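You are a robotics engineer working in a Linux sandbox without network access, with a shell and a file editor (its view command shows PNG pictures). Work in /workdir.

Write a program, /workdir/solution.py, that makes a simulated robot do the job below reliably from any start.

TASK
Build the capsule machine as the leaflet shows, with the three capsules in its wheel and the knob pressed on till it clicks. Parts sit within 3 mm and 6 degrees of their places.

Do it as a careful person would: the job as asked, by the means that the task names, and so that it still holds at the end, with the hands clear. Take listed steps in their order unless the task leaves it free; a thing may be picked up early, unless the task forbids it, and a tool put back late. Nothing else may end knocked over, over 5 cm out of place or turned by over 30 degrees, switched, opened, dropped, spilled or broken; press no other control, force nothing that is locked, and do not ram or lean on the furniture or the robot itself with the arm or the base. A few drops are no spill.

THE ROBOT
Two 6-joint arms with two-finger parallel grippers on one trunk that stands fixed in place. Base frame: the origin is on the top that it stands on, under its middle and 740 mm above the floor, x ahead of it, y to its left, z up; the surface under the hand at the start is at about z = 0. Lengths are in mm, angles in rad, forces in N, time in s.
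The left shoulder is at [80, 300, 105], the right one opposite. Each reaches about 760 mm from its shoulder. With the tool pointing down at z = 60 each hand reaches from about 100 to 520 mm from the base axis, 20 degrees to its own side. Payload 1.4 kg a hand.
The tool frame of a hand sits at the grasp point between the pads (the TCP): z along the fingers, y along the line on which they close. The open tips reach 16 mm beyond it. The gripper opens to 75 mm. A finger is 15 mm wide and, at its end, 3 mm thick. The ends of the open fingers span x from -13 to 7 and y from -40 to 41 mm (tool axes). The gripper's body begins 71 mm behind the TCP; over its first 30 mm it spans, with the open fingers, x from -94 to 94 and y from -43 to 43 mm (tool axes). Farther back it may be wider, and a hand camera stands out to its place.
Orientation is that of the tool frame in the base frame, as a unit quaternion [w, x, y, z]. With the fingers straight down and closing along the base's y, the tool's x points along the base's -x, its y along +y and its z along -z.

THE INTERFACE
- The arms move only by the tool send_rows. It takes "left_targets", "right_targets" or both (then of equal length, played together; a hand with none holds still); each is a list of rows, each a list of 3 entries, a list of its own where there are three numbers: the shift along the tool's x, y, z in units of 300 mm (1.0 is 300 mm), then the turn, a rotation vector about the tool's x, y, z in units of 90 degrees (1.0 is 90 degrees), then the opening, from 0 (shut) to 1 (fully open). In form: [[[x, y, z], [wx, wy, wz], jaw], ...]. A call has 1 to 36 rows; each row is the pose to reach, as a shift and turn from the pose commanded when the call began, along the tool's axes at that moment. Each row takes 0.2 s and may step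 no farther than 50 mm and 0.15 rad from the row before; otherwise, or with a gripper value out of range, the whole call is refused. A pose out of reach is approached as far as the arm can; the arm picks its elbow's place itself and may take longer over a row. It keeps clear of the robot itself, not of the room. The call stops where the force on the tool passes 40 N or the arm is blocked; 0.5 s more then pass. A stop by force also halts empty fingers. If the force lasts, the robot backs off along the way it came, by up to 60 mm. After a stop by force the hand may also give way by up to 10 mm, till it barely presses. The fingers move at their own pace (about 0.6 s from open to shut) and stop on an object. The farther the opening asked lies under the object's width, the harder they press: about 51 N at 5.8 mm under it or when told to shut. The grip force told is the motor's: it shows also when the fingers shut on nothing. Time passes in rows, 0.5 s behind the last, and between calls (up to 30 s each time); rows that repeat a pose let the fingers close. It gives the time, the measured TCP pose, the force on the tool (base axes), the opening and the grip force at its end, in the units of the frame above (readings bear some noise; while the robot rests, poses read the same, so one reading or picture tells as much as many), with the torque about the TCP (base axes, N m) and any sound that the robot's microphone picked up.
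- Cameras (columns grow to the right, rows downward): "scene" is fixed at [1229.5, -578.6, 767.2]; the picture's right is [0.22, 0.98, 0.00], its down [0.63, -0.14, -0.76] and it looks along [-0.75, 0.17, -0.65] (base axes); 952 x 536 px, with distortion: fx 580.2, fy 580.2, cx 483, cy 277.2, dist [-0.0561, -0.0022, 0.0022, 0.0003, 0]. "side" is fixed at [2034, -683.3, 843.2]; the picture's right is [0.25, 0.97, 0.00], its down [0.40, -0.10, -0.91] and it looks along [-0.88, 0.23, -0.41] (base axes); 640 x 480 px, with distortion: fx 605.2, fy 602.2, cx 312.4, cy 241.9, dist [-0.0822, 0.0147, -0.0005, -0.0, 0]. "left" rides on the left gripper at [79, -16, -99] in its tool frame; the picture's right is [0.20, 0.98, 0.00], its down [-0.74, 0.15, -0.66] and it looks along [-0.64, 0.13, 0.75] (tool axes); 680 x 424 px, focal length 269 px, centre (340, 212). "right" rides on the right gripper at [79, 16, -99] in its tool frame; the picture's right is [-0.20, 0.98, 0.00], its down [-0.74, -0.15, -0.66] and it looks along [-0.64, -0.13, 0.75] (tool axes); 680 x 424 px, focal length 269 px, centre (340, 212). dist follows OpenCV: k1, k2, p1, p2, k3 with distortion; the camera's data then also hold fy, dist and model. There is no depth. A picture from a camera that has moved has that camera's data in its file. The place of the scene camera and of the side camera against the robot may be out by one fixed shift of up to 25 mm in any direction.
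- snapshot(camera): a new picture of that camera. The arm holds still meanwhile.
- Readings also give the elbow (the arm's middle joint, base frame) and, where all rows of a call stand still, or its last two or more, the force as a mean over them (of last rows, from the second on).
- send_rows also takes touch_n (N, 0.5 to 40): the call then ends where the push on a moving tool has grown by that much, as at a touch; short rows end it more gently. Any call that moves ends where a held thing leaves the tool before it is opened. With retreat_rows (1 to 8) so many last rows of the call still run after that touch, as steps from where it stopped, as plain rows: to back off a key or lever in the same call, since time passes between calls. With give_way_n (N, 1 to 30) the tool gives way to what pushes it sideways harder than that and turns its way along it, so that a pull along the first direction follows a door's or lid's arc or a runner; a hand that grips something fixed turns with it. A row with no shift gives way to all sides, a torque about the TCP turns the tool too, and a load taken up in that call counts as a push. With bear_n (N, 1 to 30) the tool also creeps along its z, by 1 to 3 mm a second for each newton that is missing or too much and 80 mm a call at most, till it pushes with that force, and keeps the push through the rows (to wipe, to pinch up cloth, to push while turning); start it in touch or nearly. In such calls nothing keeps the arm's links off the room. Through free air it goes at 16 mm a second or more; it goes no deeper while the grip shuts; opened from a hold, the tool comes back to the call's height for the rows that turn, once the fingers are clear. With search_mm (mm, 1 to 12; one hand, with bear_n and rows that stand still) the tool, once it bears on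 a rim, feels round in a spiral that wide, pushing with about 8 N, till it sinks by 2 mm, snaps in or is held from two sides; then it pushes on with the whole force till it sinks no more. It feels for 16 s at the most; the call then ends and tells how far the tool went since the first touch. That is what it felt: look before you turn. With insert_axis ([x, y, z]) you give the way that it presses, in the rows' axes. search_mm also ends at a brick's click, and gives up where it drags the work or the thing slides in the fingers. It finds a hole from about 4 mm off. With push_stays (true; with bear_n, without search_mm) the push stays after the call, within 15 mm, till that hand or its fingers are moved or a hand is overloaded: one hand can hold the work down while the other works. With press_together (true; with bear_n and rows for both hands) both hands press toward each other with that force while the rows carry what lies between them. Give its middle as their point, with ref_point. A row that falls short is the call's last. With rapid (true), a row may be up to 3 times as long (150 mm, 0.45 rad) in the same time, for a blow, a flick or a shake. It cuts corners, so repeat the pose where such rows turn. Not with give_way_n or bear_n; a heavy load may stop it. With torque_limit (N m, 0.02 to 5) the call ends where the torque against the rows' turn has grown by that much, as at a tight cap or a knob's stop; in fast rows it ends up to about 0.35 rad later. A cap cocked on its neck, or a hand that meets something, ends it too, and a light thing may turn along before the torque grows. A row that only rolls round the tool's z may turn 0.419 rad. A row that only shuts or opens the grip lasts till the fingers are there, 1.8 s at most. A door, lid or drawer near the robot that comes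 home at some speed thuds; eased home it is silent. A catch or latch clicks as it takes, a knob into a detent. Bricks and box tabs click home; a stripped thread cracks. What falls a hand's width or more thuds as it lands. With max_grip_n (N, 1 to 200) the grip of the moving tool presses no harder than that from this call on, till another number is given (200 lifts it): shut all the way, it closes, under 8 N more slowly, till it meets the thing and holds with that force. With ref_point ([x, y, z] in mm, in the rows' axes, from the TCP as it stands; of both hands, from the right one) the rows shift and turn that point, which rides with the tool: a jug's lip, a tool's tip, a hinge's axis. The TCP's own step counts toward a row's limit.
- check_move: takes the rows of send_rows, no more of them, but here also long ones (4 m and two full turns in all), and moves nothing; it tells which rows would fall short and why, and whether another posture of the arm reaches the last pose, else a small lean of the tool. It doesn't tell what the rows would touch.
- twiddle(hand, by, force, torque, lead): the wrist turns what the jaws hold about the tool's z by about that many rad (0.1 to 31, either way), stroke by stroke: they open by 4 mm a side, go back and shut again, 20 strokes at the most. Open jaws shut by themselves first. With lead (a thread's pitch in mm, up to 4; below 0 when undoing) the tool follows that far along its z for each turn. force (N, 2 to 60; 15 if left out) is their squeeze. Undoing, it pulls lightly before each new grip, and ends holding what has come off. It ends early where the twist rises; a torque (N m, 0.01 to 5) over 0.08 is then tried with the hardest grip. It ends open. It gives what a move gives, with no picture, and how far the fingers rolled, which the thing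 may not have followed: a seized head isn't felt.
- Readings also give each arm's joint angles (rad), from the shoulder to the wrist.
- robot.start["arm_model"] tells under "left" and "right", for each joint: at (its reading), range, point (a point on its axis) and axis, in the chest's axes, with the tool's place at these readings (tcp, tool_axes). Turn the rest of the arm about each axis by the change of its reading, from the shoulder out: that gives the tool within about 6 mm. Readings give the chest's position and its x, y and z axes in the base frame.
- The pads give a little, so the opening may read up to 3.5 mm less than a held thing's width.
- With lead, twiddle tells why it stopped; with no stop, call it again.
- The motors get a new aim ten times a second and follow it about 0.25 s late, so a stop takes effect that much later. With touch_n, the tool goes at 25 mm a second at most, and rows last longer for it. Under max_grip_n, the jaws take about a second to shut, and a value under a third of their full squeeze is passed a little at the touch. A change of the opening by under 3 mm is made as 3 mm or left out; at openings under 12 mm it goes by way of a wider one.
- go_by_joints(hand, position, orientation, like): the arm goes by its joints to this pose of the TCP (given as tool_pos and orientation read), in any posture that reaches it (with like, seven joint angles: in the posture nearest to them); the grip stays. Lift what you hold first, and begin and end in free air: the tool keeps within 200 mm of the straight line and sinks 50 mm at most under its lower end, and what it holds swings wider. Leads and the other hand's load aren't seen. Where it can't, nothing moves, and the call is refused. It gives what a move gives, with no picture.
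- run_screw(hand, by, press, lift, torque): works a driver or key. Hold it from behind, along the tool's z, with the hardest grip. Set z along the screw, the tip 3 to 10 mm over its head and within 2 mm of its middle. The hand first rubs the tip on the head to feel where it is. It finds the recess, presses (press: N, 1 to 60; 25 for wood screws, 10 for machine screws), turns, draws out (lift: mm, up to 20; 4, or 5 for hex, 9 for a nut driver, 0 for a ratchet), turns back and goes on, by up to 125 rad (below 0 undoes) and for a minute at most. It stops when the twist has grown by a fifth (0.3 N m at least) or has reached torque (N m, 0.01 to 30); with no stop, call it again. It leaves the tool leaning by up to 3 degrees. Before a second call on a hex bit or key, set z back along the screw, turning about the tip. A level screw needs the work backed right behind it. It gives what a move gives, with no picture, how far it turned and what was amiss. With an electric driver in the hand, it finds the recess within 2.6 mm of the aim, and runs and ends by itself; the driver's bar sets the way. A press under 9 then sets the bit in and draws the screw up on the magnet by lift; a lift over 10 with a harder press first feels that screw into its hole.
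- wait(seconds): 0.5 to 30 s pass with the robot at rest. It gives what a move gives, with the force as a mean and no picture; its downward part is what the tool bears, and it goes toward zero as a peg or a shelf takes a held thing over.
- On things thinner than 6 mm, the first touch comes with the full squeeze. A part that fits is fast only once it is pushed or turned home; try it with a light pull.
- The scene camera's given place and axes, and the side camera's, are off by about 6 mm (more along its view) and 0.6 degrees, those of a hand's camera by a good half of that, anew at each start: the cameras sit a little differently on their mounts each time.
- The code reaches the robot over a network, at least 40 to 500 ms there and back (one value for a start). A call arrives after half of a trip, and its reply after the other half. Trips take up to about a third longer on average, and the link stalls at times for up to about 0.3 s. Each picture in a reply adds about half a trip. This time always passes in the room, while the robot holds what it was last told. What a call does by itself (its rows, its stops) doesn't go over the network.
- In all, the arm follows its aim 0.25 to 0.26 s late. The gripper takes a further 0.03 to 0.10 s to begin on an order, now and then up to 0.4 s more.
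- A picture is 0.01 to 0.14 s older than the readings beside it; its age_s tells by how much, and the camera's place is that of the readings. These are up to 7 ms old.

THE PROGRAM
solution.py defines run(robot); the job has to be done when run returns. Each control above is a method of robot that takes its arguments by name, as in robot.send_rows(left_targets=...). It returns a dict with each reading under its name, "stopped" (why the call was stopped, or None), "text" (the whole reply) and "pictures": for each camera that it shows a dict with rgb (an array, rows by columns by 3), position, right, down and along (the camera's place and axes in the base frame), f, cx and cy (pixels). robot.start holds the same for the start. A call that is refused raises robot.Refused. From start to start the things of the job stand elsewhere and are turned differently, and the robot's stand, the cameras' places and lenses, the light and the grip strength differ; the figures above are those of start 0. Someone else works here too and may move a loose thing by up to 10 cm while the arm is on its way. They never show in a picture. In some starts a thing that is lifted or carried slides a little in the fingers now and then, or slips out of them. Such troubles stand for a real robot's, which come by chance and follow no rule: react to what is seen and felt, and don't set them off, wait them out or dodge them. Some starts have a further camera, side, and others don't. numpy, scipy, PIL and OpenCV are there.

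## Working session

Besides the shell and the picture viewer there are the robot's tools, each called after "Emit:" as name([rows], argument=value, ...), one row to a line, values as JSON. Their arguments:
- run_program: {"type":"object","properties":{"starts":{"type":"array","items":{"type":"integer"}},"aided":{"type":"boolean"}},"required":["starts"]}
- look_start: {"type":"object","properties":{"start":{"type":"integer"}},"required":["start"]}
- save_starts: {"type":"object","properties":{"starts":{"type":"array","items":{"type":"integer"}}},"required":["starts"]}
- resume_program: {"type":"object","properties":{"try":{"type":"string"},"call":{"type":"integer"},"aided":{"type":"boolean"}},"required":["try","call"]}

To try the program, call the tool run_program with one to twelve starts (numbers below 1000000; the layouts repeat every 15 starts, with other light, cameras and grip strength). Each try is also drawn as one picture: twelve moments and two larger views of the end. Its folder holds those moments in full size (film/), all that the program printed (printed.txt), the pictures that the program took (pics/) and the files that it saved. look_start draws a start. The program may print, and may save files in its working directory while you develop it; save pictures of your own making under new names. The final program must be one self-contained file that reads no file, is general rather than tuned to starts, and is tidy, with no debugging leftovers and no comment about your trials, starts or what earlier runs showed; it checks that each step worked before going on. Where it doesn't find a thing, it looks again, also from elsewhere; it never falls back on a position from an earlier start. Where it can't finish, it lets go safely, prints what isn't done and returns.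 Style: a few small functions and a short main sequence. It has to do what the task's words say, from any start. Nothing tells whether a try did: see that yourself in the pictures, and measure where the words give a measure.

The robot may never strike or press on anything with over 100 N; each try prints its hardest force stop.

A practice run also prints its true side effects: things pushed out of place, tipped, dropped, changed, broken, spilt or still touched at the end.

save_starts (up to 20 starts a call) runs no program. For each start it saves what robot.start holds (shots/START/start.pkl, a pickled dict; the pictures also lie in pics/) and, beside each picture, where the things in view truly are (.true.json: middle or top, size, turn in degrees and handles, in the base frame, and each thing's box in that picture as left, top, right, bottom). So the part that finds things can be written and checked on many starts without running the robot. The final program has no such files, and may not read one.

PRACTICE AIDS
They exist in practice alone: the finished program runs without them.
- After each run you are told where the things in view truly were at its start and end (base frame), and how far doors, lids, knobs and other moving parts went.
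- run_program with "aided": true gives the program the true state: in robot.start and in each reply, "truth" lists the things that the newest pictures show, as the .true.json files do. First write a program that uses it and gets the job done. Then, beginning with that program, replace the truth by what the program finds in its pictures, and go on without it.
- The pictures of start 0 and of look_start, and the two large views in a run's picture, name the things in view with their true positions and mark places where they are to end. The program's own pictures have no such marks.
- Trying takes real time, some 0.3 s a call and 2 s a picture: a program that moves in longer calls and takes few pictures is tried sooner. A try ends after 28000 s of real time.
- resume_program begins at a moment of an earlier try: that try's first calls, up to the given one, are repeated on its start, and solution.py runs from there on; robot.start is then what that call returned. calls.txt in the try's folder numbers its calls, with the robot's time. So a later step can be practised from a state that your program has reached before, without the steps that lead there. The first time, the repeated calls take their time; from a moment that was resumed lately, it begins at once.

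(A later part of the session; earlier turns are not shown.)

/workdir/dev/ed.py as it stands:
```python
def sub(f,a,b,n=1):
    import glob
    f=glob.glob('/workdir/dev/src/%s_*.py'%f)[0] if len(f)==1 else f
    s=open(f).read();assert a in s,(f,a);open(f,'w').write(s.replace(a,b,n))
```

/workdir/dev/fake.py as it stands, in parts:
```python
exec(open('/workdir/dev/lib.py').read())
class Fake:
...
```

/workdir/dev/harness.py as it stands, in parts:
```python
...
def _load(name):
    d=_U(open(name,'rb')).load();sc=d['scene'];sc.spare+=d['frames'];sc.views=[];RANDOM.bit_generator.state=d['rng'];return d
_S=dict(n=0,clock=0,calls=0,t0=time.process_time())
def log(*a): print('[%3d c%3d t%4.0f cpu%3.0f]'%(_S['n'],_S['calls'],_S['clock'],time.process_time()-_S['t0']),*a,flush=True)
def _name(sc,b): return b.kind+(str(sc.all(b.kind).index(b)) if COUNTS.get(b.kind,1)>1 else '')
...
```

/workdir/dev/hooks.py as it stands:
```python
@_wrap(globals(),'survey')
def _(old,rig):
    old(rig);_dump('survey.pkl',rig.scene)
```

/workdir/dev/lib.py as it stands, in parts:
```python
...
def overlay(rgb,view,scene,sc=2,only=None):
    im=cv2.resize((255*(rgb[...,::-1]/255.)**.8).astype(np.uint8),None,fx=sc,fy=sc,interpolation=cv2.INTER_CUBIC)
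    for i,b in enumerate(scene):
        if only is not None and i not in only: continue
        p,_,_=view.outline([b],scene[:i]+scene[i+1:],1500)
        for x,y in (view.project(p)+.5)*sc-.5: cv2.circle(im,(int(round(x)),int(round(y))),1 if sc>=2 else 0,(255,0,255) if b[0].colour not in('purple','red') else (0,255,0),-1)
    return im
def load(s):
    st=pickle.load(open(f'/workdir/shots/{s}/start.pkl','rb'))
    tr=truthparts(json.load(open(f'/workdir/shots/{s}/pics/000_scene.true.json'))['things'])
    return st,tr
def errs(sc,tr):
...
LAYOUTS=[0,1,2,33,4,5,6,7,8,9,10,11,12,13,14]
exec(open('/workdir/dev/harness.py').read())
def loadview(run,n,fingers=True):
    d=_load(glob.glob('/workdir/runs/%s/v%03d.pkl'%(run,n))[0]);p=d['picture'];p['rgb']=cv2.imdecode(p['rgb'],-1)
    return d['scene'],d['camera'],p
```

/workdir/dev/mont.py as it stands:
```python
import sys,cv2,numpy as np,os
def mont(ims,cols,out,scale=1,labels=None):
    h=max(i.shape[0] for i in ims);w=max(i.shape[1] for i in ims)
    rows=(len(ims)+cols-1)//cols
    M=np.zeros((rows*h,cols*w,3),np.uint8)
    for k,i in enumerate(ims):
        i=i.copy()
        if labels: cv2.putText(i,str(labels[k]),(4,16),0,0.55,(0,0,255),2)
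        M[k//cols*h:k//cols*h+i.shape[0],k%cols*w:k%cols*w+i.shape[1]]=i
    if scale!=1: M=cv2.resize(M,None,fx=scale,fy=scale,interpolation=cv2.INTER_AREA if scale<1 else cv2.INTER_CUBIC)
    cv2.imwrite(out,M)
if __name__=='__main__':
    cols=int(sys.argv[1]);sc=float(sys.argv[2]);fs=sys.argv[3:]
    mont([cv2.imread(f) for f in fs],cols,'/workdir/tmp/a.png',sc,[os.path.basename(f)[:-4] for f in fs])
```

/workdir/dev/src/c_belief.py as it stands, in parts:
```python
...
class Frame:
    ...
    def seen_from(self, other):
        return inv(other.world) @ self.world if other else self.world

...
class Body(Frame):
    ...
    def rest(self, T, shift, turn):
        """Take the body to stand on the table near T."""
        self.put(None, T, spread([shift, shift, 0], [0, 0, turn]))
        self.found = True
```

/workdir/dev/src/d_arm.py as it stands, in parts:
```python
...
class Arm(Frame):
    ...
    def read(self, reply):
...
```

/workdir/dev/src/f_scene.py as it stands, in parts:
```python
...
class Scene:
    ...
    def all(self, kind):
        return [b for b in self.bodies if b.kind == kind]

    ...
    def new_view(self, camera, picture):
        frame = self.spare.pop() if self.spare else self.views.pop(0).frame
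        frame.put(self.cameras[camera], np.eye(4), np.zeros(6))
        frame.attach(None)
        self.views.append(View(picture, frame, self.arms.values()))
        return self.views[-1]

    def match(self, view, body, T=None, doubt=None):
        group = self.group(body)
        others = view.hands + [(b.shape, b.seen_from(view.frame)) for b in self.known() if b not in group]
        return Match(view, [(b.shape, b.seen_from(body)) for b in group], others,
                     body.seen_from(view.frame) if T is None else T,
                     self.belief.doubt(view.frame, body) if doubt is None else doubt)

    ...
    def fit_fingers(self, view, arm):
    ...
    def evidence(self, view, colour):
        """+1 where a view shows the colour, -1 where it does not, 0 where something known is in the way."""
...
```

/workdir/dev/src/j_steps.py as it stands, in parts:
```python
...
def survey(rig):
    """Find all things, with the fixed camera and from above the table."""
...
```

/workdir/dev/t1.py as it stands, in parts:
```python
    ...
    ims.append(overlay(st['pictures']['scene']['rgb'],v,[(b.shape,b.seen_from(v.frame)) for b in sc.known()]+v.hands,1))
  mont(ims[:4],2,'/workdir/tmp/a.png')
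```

```bash
cd /workdir; python - <<'E'
exec(open('/workdir/dev/ed.py').read())
sub('dev/harness.py',"*a,flush=True)","*a,file=open('log.txt','a'))")
s=open('dev/lib.py').read()
s+='''
def runtruth(run):
    return load(run.split('start')[1])[1]
def replay(run,upto=None):
    """Scene after the survey, with its views rebuilt."""
    sc=_load('/workdir/runs/%s/survey.pkl'%run)['scene']
    frames=sc.spare[-len(glob.glob('/workdir/runs/%s/v*.pkl'%run)):];sc.spare=sc.spare[:-len(frames)];rgbs=[]
    for n,fr in enumerate(frames,1):
        s0,cam,p=loadview(run,n);v=s0.new_view(cam,p)
        if cam!='scene': s0.fit_fingers(v,s0.arms[cam])
        v.frame=fr;v.n=n;v.rgb=p['rgb'];sc.views.append(v)
    return sc
def known(sc,v): return [(b.shape,b.seen_from(v.frame)) for b in sc.known()]
'''
open('dev/lib.py','w').write(s)
E
cat > tmp/x.py <<'E'
exec(open('/workdir/dev/lib.py').read())
run='009_start6';sc=replay(run);tr=runtruth(run);o,G=errs(sc,tr)
for b,T in zip(sc.all('post'),[T for n,T in tr if n=='post']): b.rest(inv(G)@T,2,1)
ims=[]
for v in sc.views[1:6]:
    for b in sc.all('post'): m=sc.match(v,b);print(v.n,'%.2f %d'%(m.quality,m.count),end='  ')
    print()
    ims.append(overlay(v.rgb,v,known(sc,v)+v.hands,1))
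v=sc.views[4];ims.append(cv2.cvtColor(((sc.evidence(v,'glass')+1)*127).astype(np.uint8),cv2.COLOR_GRAY2BGR))
mont(ims,2,'/workdir/tmp/a.png')
E
python tmp/x.py
```

```text
2 0.00 0  2 0.00 0  2 0.00 0  2 0.00 0  
3 0.00 0  3 0.00 0  3 0.00 0  3 0.00 0  
4 0.41 184  4 0.37 245  4 0.00 0  4 0.31 222  
5 0.41 162  5 0.45 142  5 0.51 150  5 0.41 193  
6 0.66 126  6 0.45 218  6 0.00 0  6 0.40 132  
```

View /workdir/tmp/a.png

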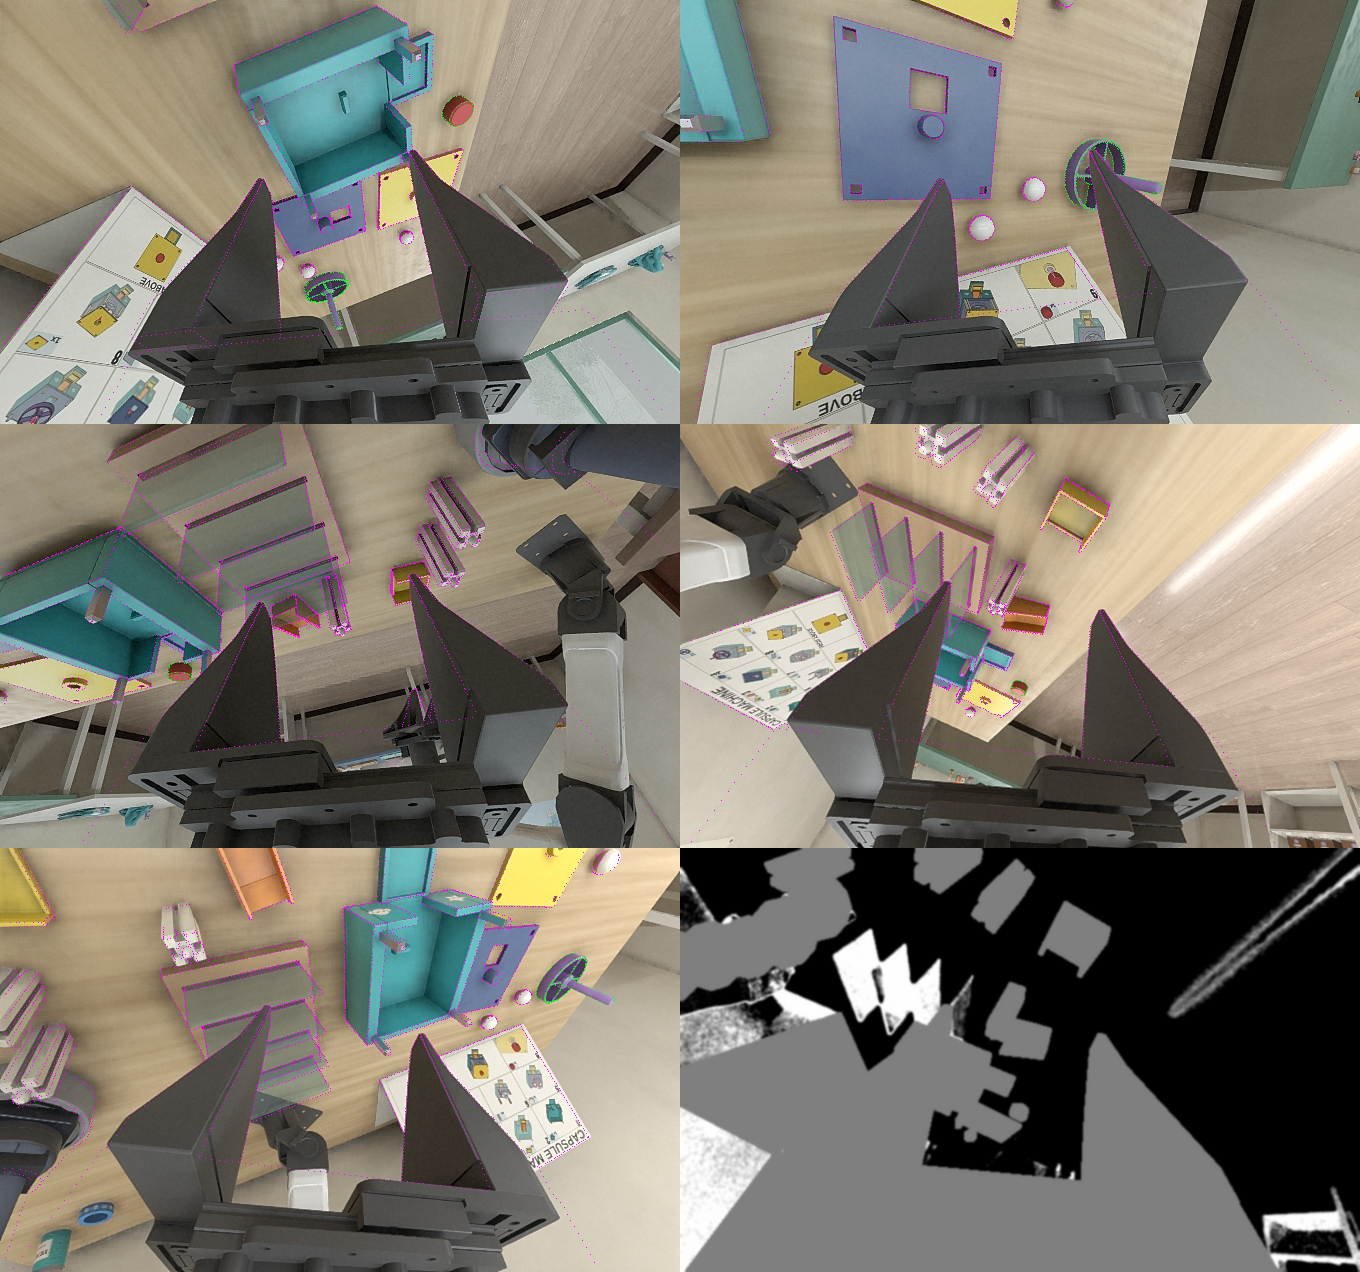

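```bash
cd /workdir; wc -l dev/src/*; cat dev/src/a_math.py dev/src/b_shapes.py dev/src/c_belief.py
```

```text
   94 dev/src/a_math.py
  171 dev/src/b_shapes.py
   93 dev/src/c_belief.py
  151 dev/src/d_arm.py
  233 dev/src/e_vision.py
  197 dev/src/f_scene.py
  222 dev/src/g_plan.py
   19 dev/src/h_design.py
  121 dev/src/i_motion.py
   25 dev/src/j_steps.py
    5 dev/src/k_run.py
 1331 total
"""Builds the capsule machine of the leaflet.

Every part has a shape model that is fitted to the edges in the pictures. One Kalman filter joins
these fits and learns the errors of the arms and cameras. The right arm does the work and the left
one holds its camera beside it. Lengths are in mm, angles in rad, forces in N.
"""
import functools
import itertools
from collections import namedtuple

import cv2
import numpy as np
from numpy.linalg import inv, norm
from scipy.spatial import ConvexHull
from scipy.spatial.distance import cdist
from scipy.spatial.transform import Rotation

cv2.setNumThreads(1)
RANDOM = np.random.default_rng(0)
X, Y, Z = np.eye(3)
DEG = np.pi / 180
QUARTERS = np.arange(4) * np.pi / 2
CORNERS = [(-1, -1), (1, -1), (1, 1), (-1, 1)]


class Trouble(Exception):
    """A step did not go as planned."""


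# ---------------------------------------------------------------- rigid motions

def pose(shift=(0, 0, 0), turn=(0, 0, 0)):
    """4 x 4 poses from shifts and rotation vectors, one or many."""
    shift, turn = np.asarray(shift, float), np.asarray(turn, float)
    T = np.zeros(np.broadcast_shapes(shift.shape, turn.shape)[:-1] + (4, 4))
    T[..., :3, :3] = Rotation.from_rotvec(turn.reshape(-1, 3)).as_matrix().reshape(turn.shape + (3,))
    T[..., :3, 3] = shift
    T[..., 3, 3] = 1
    return T


def about(axis, angle, shift=(0, 0, 0)):
    return pose(shift, np.multiply.outer(angle, axis))


def up(height):
    return pose(np.multiply.outer(height, Z))


def twist(T):
    """Shift and rotation vector of poses, as rows of six."""
    turn = Rotation.from_matrix(T[..., :3, :3].reshape(-1, 3, 3)).as_rotvec()
    return np.concatenate([T[..., :3, 3], turn.reshape(T.shape[:-2] + (3,))], -1)


def untwist(v):
    return pose(v[..., :3], v[..., 3:])


def adjoint(T):
    A = np.zeros((6, 6))
    A[:3, :3] = A[3:, 3:] = T[:3, :3]
    A[:3, 3:] = np.cross(T[:3, 3], T[:3, :3].T).T
    return A


def carry(T, points):
    return points @ np.swapaxes(T[..., :3, :3], -1, -2) + T[..., None, :3, 3]


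def unit(v):
    return v / np.maximum(norm(v, axis=-1, keepdims=True), 1e-9)


def spread(shift, turn):
    """Standard deviations of a twist."""
    return np.r_[np.broadcast_to(shift, 3), np.broadcast_to(turn, 3) * DEG]


def mesh(*axes):
    return np.stack(np.meshgrid(*axes, indexing='ij'), -1).reshape(-1, len(axes)).astype(float)


def evolve(cost, guesses, sigma, rounds, size, enough=-np.inf):
    """Random search for the lowest cost, from a few first guesses."""
    costs = cost(guesses)
    for scale in np.geomspace(1, 0.12, rounds):
        if costs.min() < enough:
            break
        best = np.argsort(costs)[:size // 8]
        steps = RANDOM.normal(size=(size,) + guesses.shape[1:]) * sigma * scale
        fresh = guesses[RANDOM.choice(best, size)] + steps * (RANDOM.random(steps.shape) < 0.6)
        guesses, costs = np.concatenate([guesses[best], fresh]), np.r_[costs[best], cost(fresh)]
    return guesses[costs.argmin()]


# ---------------------------------------------------------------- shapes

def box(x0, x1, y0, y1, z0, z1):
    return mesh((x0, x1), (y0, y1), (z0, z1))


def lathe(profile, x=0, y=0, sides=24):
    angles = np.arange(sides) * 2 * np.pi / sides
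    return np.array([[x + r * np.cos(a), y + r * np.sin(a), z] for r, z in profile for a in angles])


def square(profile, x=0, y=0):
    return np.array([[x + a * r, y + b * r, z] for r, z in profile for a, b in CORNERS], float)


def prism(x0, x1, outline):
    return np.array([[x, y, z] for x in (x0, x1) for y, z in outline], float)


class Solid:
    """A convex piece of one colour, less its convex cuts."""

    def __init__(self, colour, corners, *cuts):
        self.colour, self.corners = colour, corners
        self.hulls = [ConvexHull(points) for points in (corners, *cuts)]
        self.planes = [h.equations[np.unique(h.equations.round(4) + 0.0, axis=0, return_index=True)[1]]
                       for h in self.hulls]
        self.middle, self.half = (corners.min(0) + corners.max(0)) / 2, np.ptp(corners, axis=0) / 2
        self.round = len(corners) > 30

    def edges(self):
        """Rows of point, direction, both face normals and length, along all edges."""
        for hull in self.hulls:
            normals = hull.equations[:, :3]
            for face, k in np.ndindex(len(normals), 3):
                other = hull.neighbors[face, k]
                if other > face and normals[face] @ normals[other] < 0.99995:
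                    a, b = hull.points[np.delete(hull.simplices[face], k)]
                    n = max(1, int(norm(b - a) / 1.5))
                    rest = np.r_[unit(b - a), normals[face], normals[other], norm(b - a) / n]
                    yield np.c_[a + np.outer(np.arange(n) + 0.5, b - a) / n, np.tile(rest, (n, 1))]

    def cast(self, origin, rays):
        """Distance along each ray to the surface, and the normal there."""
        spans, rows = [], np.arange(len(rays))
        for planes in self.planes:
            slope = rays @ planes[:, :3].T + 1e-9
            t = -(planes[:, :3] @ origin + planes[:, 3]) / slope
            enter, leave = np.where(slope < 0, t, -1e9), np.where(slope < 0, 1e9, t)
            i, j = enter.argmax(1), leave.argmin(1)
            spans.append((enter[rows, i], leave[rows, j], planes[i, :3], planes[j, :3]))
        near, far, normal, _ = spans[0]
        for enter, leave, _, inner in spans[1:]:
            cut = (enter <= near) & (near < leave)
            near[cut], normal[cut] = leave[cut], -inner[cut]
        return np.where((0 < near) & (near < far), near, np.inf), normal

    def filling(self):
        points = mesh(*[np.linspace(-h, h, 2 + int(h / 13)) for h in self.half])
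        if self.round:
            points[:, :2] /= np.maximum(norm(points[:, :2], axis=1, keepdims=True) / self.half[0], 1)
        return points + self.middle

    def distance(self, points):
        d = np.abs(points - self.middle.astype(np.float32))
        height = d[:, 2] - self.half[2]
        if self.round:
            side = np.hypot(d[:, 0], d[:, 1]) - self.half[0]
        else:
            x, y = d[:, 0] - self.half[0], d[:, 1] - self.half[1]
            side = np.where((x > 0) & (y > 0), np.hypot(x, y), np.maximum(x, y))
        return np.where((side > 0) & (height > 0), np.hypot(side, height), np.maximum(side, height))


class Shape:
    def __init__(self, *solids, obstacle=None):
        self.solids = [Solid(*solid) for solid in solids]
        self.blocks = [Solid(None, corners) for corners in obstacle] if obstacle else self.solids
        self.rims = [np.vstack(list(solid.edges())) for solid in self.solids]
        self.edges = np.vstack(self.rims)
        self.bounds = Solid(None, box(*np.ravel([[min(s.corners[:, k].min() for s in self.solids),
                                                  max(s.corners[:, k].max() for s in self.solids)]
                                                 for k in range(3)])))
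        self.colour = self.solids[0].colour
        self.height = self.bounds.corners[:, 2].max()
        self.radius = norm(self.bounds.half)
        self.skin = np.vstack([block.filling() for block in self.blocks])


PEG, WALL_TOP, PEG_TOP, FLOOR_TOP, TRAY_TOP = 68, 69.5, 108, 7, 4
DECK_TOP = WALL_TOP + 6
POST_TOP = DECK_TOP + 84
SLOTS = (-75, -25, 25, 75)


def housing_shape():
    walls = [box(s * 79, s * 63.5, -79, 79, 0, WALL_TOP) for s in (-1, 1)]
    walls += [box(s * 79, s * 26.4, -79, -71.3, 0, WALL_TOP) for s in (-1, 1)]
    walls += [box(-79, 79, 71.1, 79, 0, WALL_TOP), box(-79, 79, -79, 79, 0, FLOOR_TOP)]
    pegs = [square([(4, WALL_TOP), (4, 102.4), (1.5, PEG_TOP)], a * PEG, b * PEG) for a, b in CORNERS]
    tray = ('teal', box(-34, 34, -139, -79, 0, 10.3), box(-28, 28, -133, -81.3, TRAY_TOP, 10.31))
    return Shape(*[('teal', w) for w in walls], tray, *[(None, p) for p in pegs])


def plate_holes(outline, thickness):
    return [outline([(4.7, -1), (4.7, thickness + 0.01)], a * PEG, b * PEG) for a, b in CORNERS]


def post_shape():
    corner = np.array([[x, y, z] for gap, z in ((2.4, 0), (2.4, 81.3), (3.6, 84))
                       for x in (gap, 11) for y in (gap, 11)])
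    pin = lathe([(3.5, 84), (3.5, 91.4), (1.9, 94)], sides=16)
    return Shape(*[('white', carry(about(Z, a), corner)) for a in QUARTERS],
                 (None, square([(6.3, 0), (6.3, 84)])), ('white', pin),
                 obstacle=[square([(11, 0), (11, 84)]), pin])


def wheel_shape():
    rim = (lathe([(55.3, 0), (55.3, 21)], sides=40), lathe([(52, -1), (52, 21.01)], sides=40))
    spokes = [carry(about(Z, a + np.pi / 4), box(-53, 53, -1.7, 1.7, 0, 21)) for a in QUARTERS[:2]]
    hub, shaft = lathe([(16, 0), (16, 25)]), lathe([(7.9, 25), (7.9, 115), (5.7, 118)])
    return Shape(('purple', *rim), *[('purple', s) for s in (*spokes, hub, shaft)],
                 obstacle=[rim[0], hub, shaft])


def ramp_shape():
    sides = [prism(s * 22, s * 19.2, [(-34, 0), (-34, 25.4), (34, 39.5), (34, 0)]) for s in (-1, 1)]
    floor = [prism(-22, 22, [(y, 0), (y, z), (-13, 15.5), (-13, 0)]) for y, z in ((-34, 7.4), (34, 23.3))]
    return Shape(*[('orange', s) for s in sides + floor])


def cup_shape():
    walls = [box(s * 27, s * 24.2, -24, 24, 0, 28) for s in (-1, 1)]
    walls += [box(-27, 27, -24, -21.2, 0, 28), box(-27, 27, 21.2, 24, 0, 9), box(-27, 27, -24, 24, 0, 2.5)]
    return Shape(*[('yellow', w) for w in walls])


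def ball(first, last):
    return lathe([(16 * np.sin(a), 14.5 - 16 * np.cos(a)) for a in np.linspace(first, last, 7)])


def finger_shape(side):
    levels = [(6.5, -5.2, 14.5, 3.1), (9.8, -24.4, -12.4, 4.9), (14.1, -52.1, -58.2, 19.7), (14, -94, -68, 19.7)]
    return Shape(*[('dark', np.array([[x, side * y, z] for x0, x1, z, t in levels[i:i + 2]
                                      for x in (x0, x1) for y in (0, t)])) for i in range(3)])


def leaflet_shape():
    face = prism(-210, 210, [(0, 0), (150, 261), (151, 260.5), (1, 0)])
    steps = [box(-214, 214, 152 * k, 165, 0, 264 * k + 22) for k in np.arange(12) / 12]
    return Shape(('snow', face), obstacle=steps)


SHAPES = dict(
    housing=housing_shape(), cup=cup_shape(), ramp=ramp_shape(), wheel=wheel_shape(), post=post_shape(),
    deck=Shape(('blue', box(-79, 79, -79, 79, 0, 6), box(-18.8, 18.8, -52.4, -15.5, -1, 6.01), *plate_holes(square, 6)),
               ('blue', lathe([(11.7, 6), (11.7, 25.5), (11, 28)]))),
    lid=Shape(('yellow', box(-79, 79, -79, 79, 0, 7), lathe([(8.9, -1), (8.9, 7.01)]), *plate_holes(lathe, 7)),
              ('yellow', lathe([(15.8, 7), (15.8, 17)]), lathe([(8.9, 6), (8.9, 17.01)]))),
    knob=Shape(('red', lathe([(19.2, 0), (19.2, 20)]))),
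    capsule=Shape(('white', ball(np.pi / 2, 3)), (None, ball(0.43, np.pi / 2))),
    pane=Shape(('glass', box(-61, 61, -1.5, 1.5, 0, 83))),
    rack=Shape(('board', box(-75, 75, -92, 92, 0, 18), *[box(-62.5, 62.5, y - 2.5, y + 2.5, 10, 18.01) for y in SLOTS])),
    leaflet=leaflet_shape(),
    mast=Shape((None, lathe([(50, 0), (50, 40)])), (None, lathe([(45, 40), (28, 70), (24, 100)])),
               (None, lathe([(18, 100), (18, 900)]))),
    foot=Shape((None, box(-37, 37, -102, 102, -105, -83)), (None, lathe([(45, -105), (45, -15)]))),
    palm=Shape(('dark', box(-94, 14, -58, 58, -100, -67))))
FINGERS = [finger_shape(1), finger_shape(-1)]


# ---------------------------------------------------------------- what is known, and how well

class Belief:
    """The joint covariance of the errors of all frames."""

    def __init__(self):
        self.cov, self.frames = np.zeros((0, 0)), []

    def enrol(self, frame, size):
        n = len(self.cov)
        self.cov = np.pad(self.cov, (0, size))
        self.frames.append(frame)
        return slice(n, n + size)

    def doubt(self, a, b):
        """Covariance of the pose of b as seen from a, in the axes of b."""
        H = b.jacobian_from(a)
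        return H @ self.cov @ H.T

    def observe(self, a, b, seen, information, pull):
        """Take in that b lies at `seen` from a; `pull` is the gradient that is left at that pose."""
        soften = inv(np.eye(6) + information @ np.diag(spread(0.25, 0.15) ** 2))
        information, pull, moved = soften @ information, soften @ pull, np.zeros(len(self.cov))
        for _ in range(2):
            H = b.jacobian_from(a)
            gain = self.cov @ H.T @ inv(np.eye(6) + information @ H @ self.cov @ H.T)
            step = gain @ (information @ (twist(inv(b.seen_from(a)) @ seen) + H @ moved) + pull) - moved
            for frame in self.frames:
                frame.correct(step[frame.slot])
            moved += step
        self.cov -= gain @ information @ (H @ self.cov)
        self.cov = (self.cov + self.cov.T) / 2


class Frame:
    """An uncertain pose, relative to a parent frame or to the table."""

    def __init__(self, belief, parent=None, local=np.eye(4), sigma=np.zeros(6)):
        self.belief, self.slot = belief, belief.enrol(self, len(sigma))
        self.put(parent, local, sigma)

    def put(self, parent, local, sigma):
        self.parent, self.local = parent, local
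        self.belief.cov[self.slot] = self.belief.cov[:, self.slot] = 0
        self.loosen(sigma)

    def loosen(self, sigma):
        self.belief.cov[self.slot, self.slot] += np.diag(sigma ** 2)

    def attach(self, parent):
        """Change the parent, keeping the pose and all that is known about it."""
        H, cov = self.jacobian_from(parent), self.belief.cov
        self.parent, self.local = parent, self.seen_from(parent)
        cov[self.slot] = H @ cov
        cov[:, self.slot] = cov @ H.T

    def correct(self, step):
        self.local = self.local @ untwist(step)

    @property
    def world(self):
        return self.parent.world @ self.local if self.parent else self.local

    def seen_from(self, other):
        return inv(other.world) @ self.world if other else self.world

    def basis(self):
        return np.eye(6)

    def jacobian_from(self, other):
        J = np.zeros((6, len(self.belief.cov)))
        if self.parent:
            J = adjoint(inv(self.local)) @ self.parent.jacobian_from(None)
        J[:, self.slot] += self.basis()
        return J - adjoint(other.seen_from(self)) @ other.jacobian_from(None) if other else J


class Body(Frame):
    def __init__(self, belief, kind, shape=None):
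        super().__init__(belief)
        self.kind, self.shape = kind, shape or SHAPES[kind]
        self.found = False

    @property
    def known(self):
        return self.found and getattr(self.parent, 'known', True)

    def rest(self, T, shift, turn):
        """Take the body to stand on the table near T."""
        self.put(None, T, spread([shift, shift, 0], [0, 0, turn]))
        self.found = True
```

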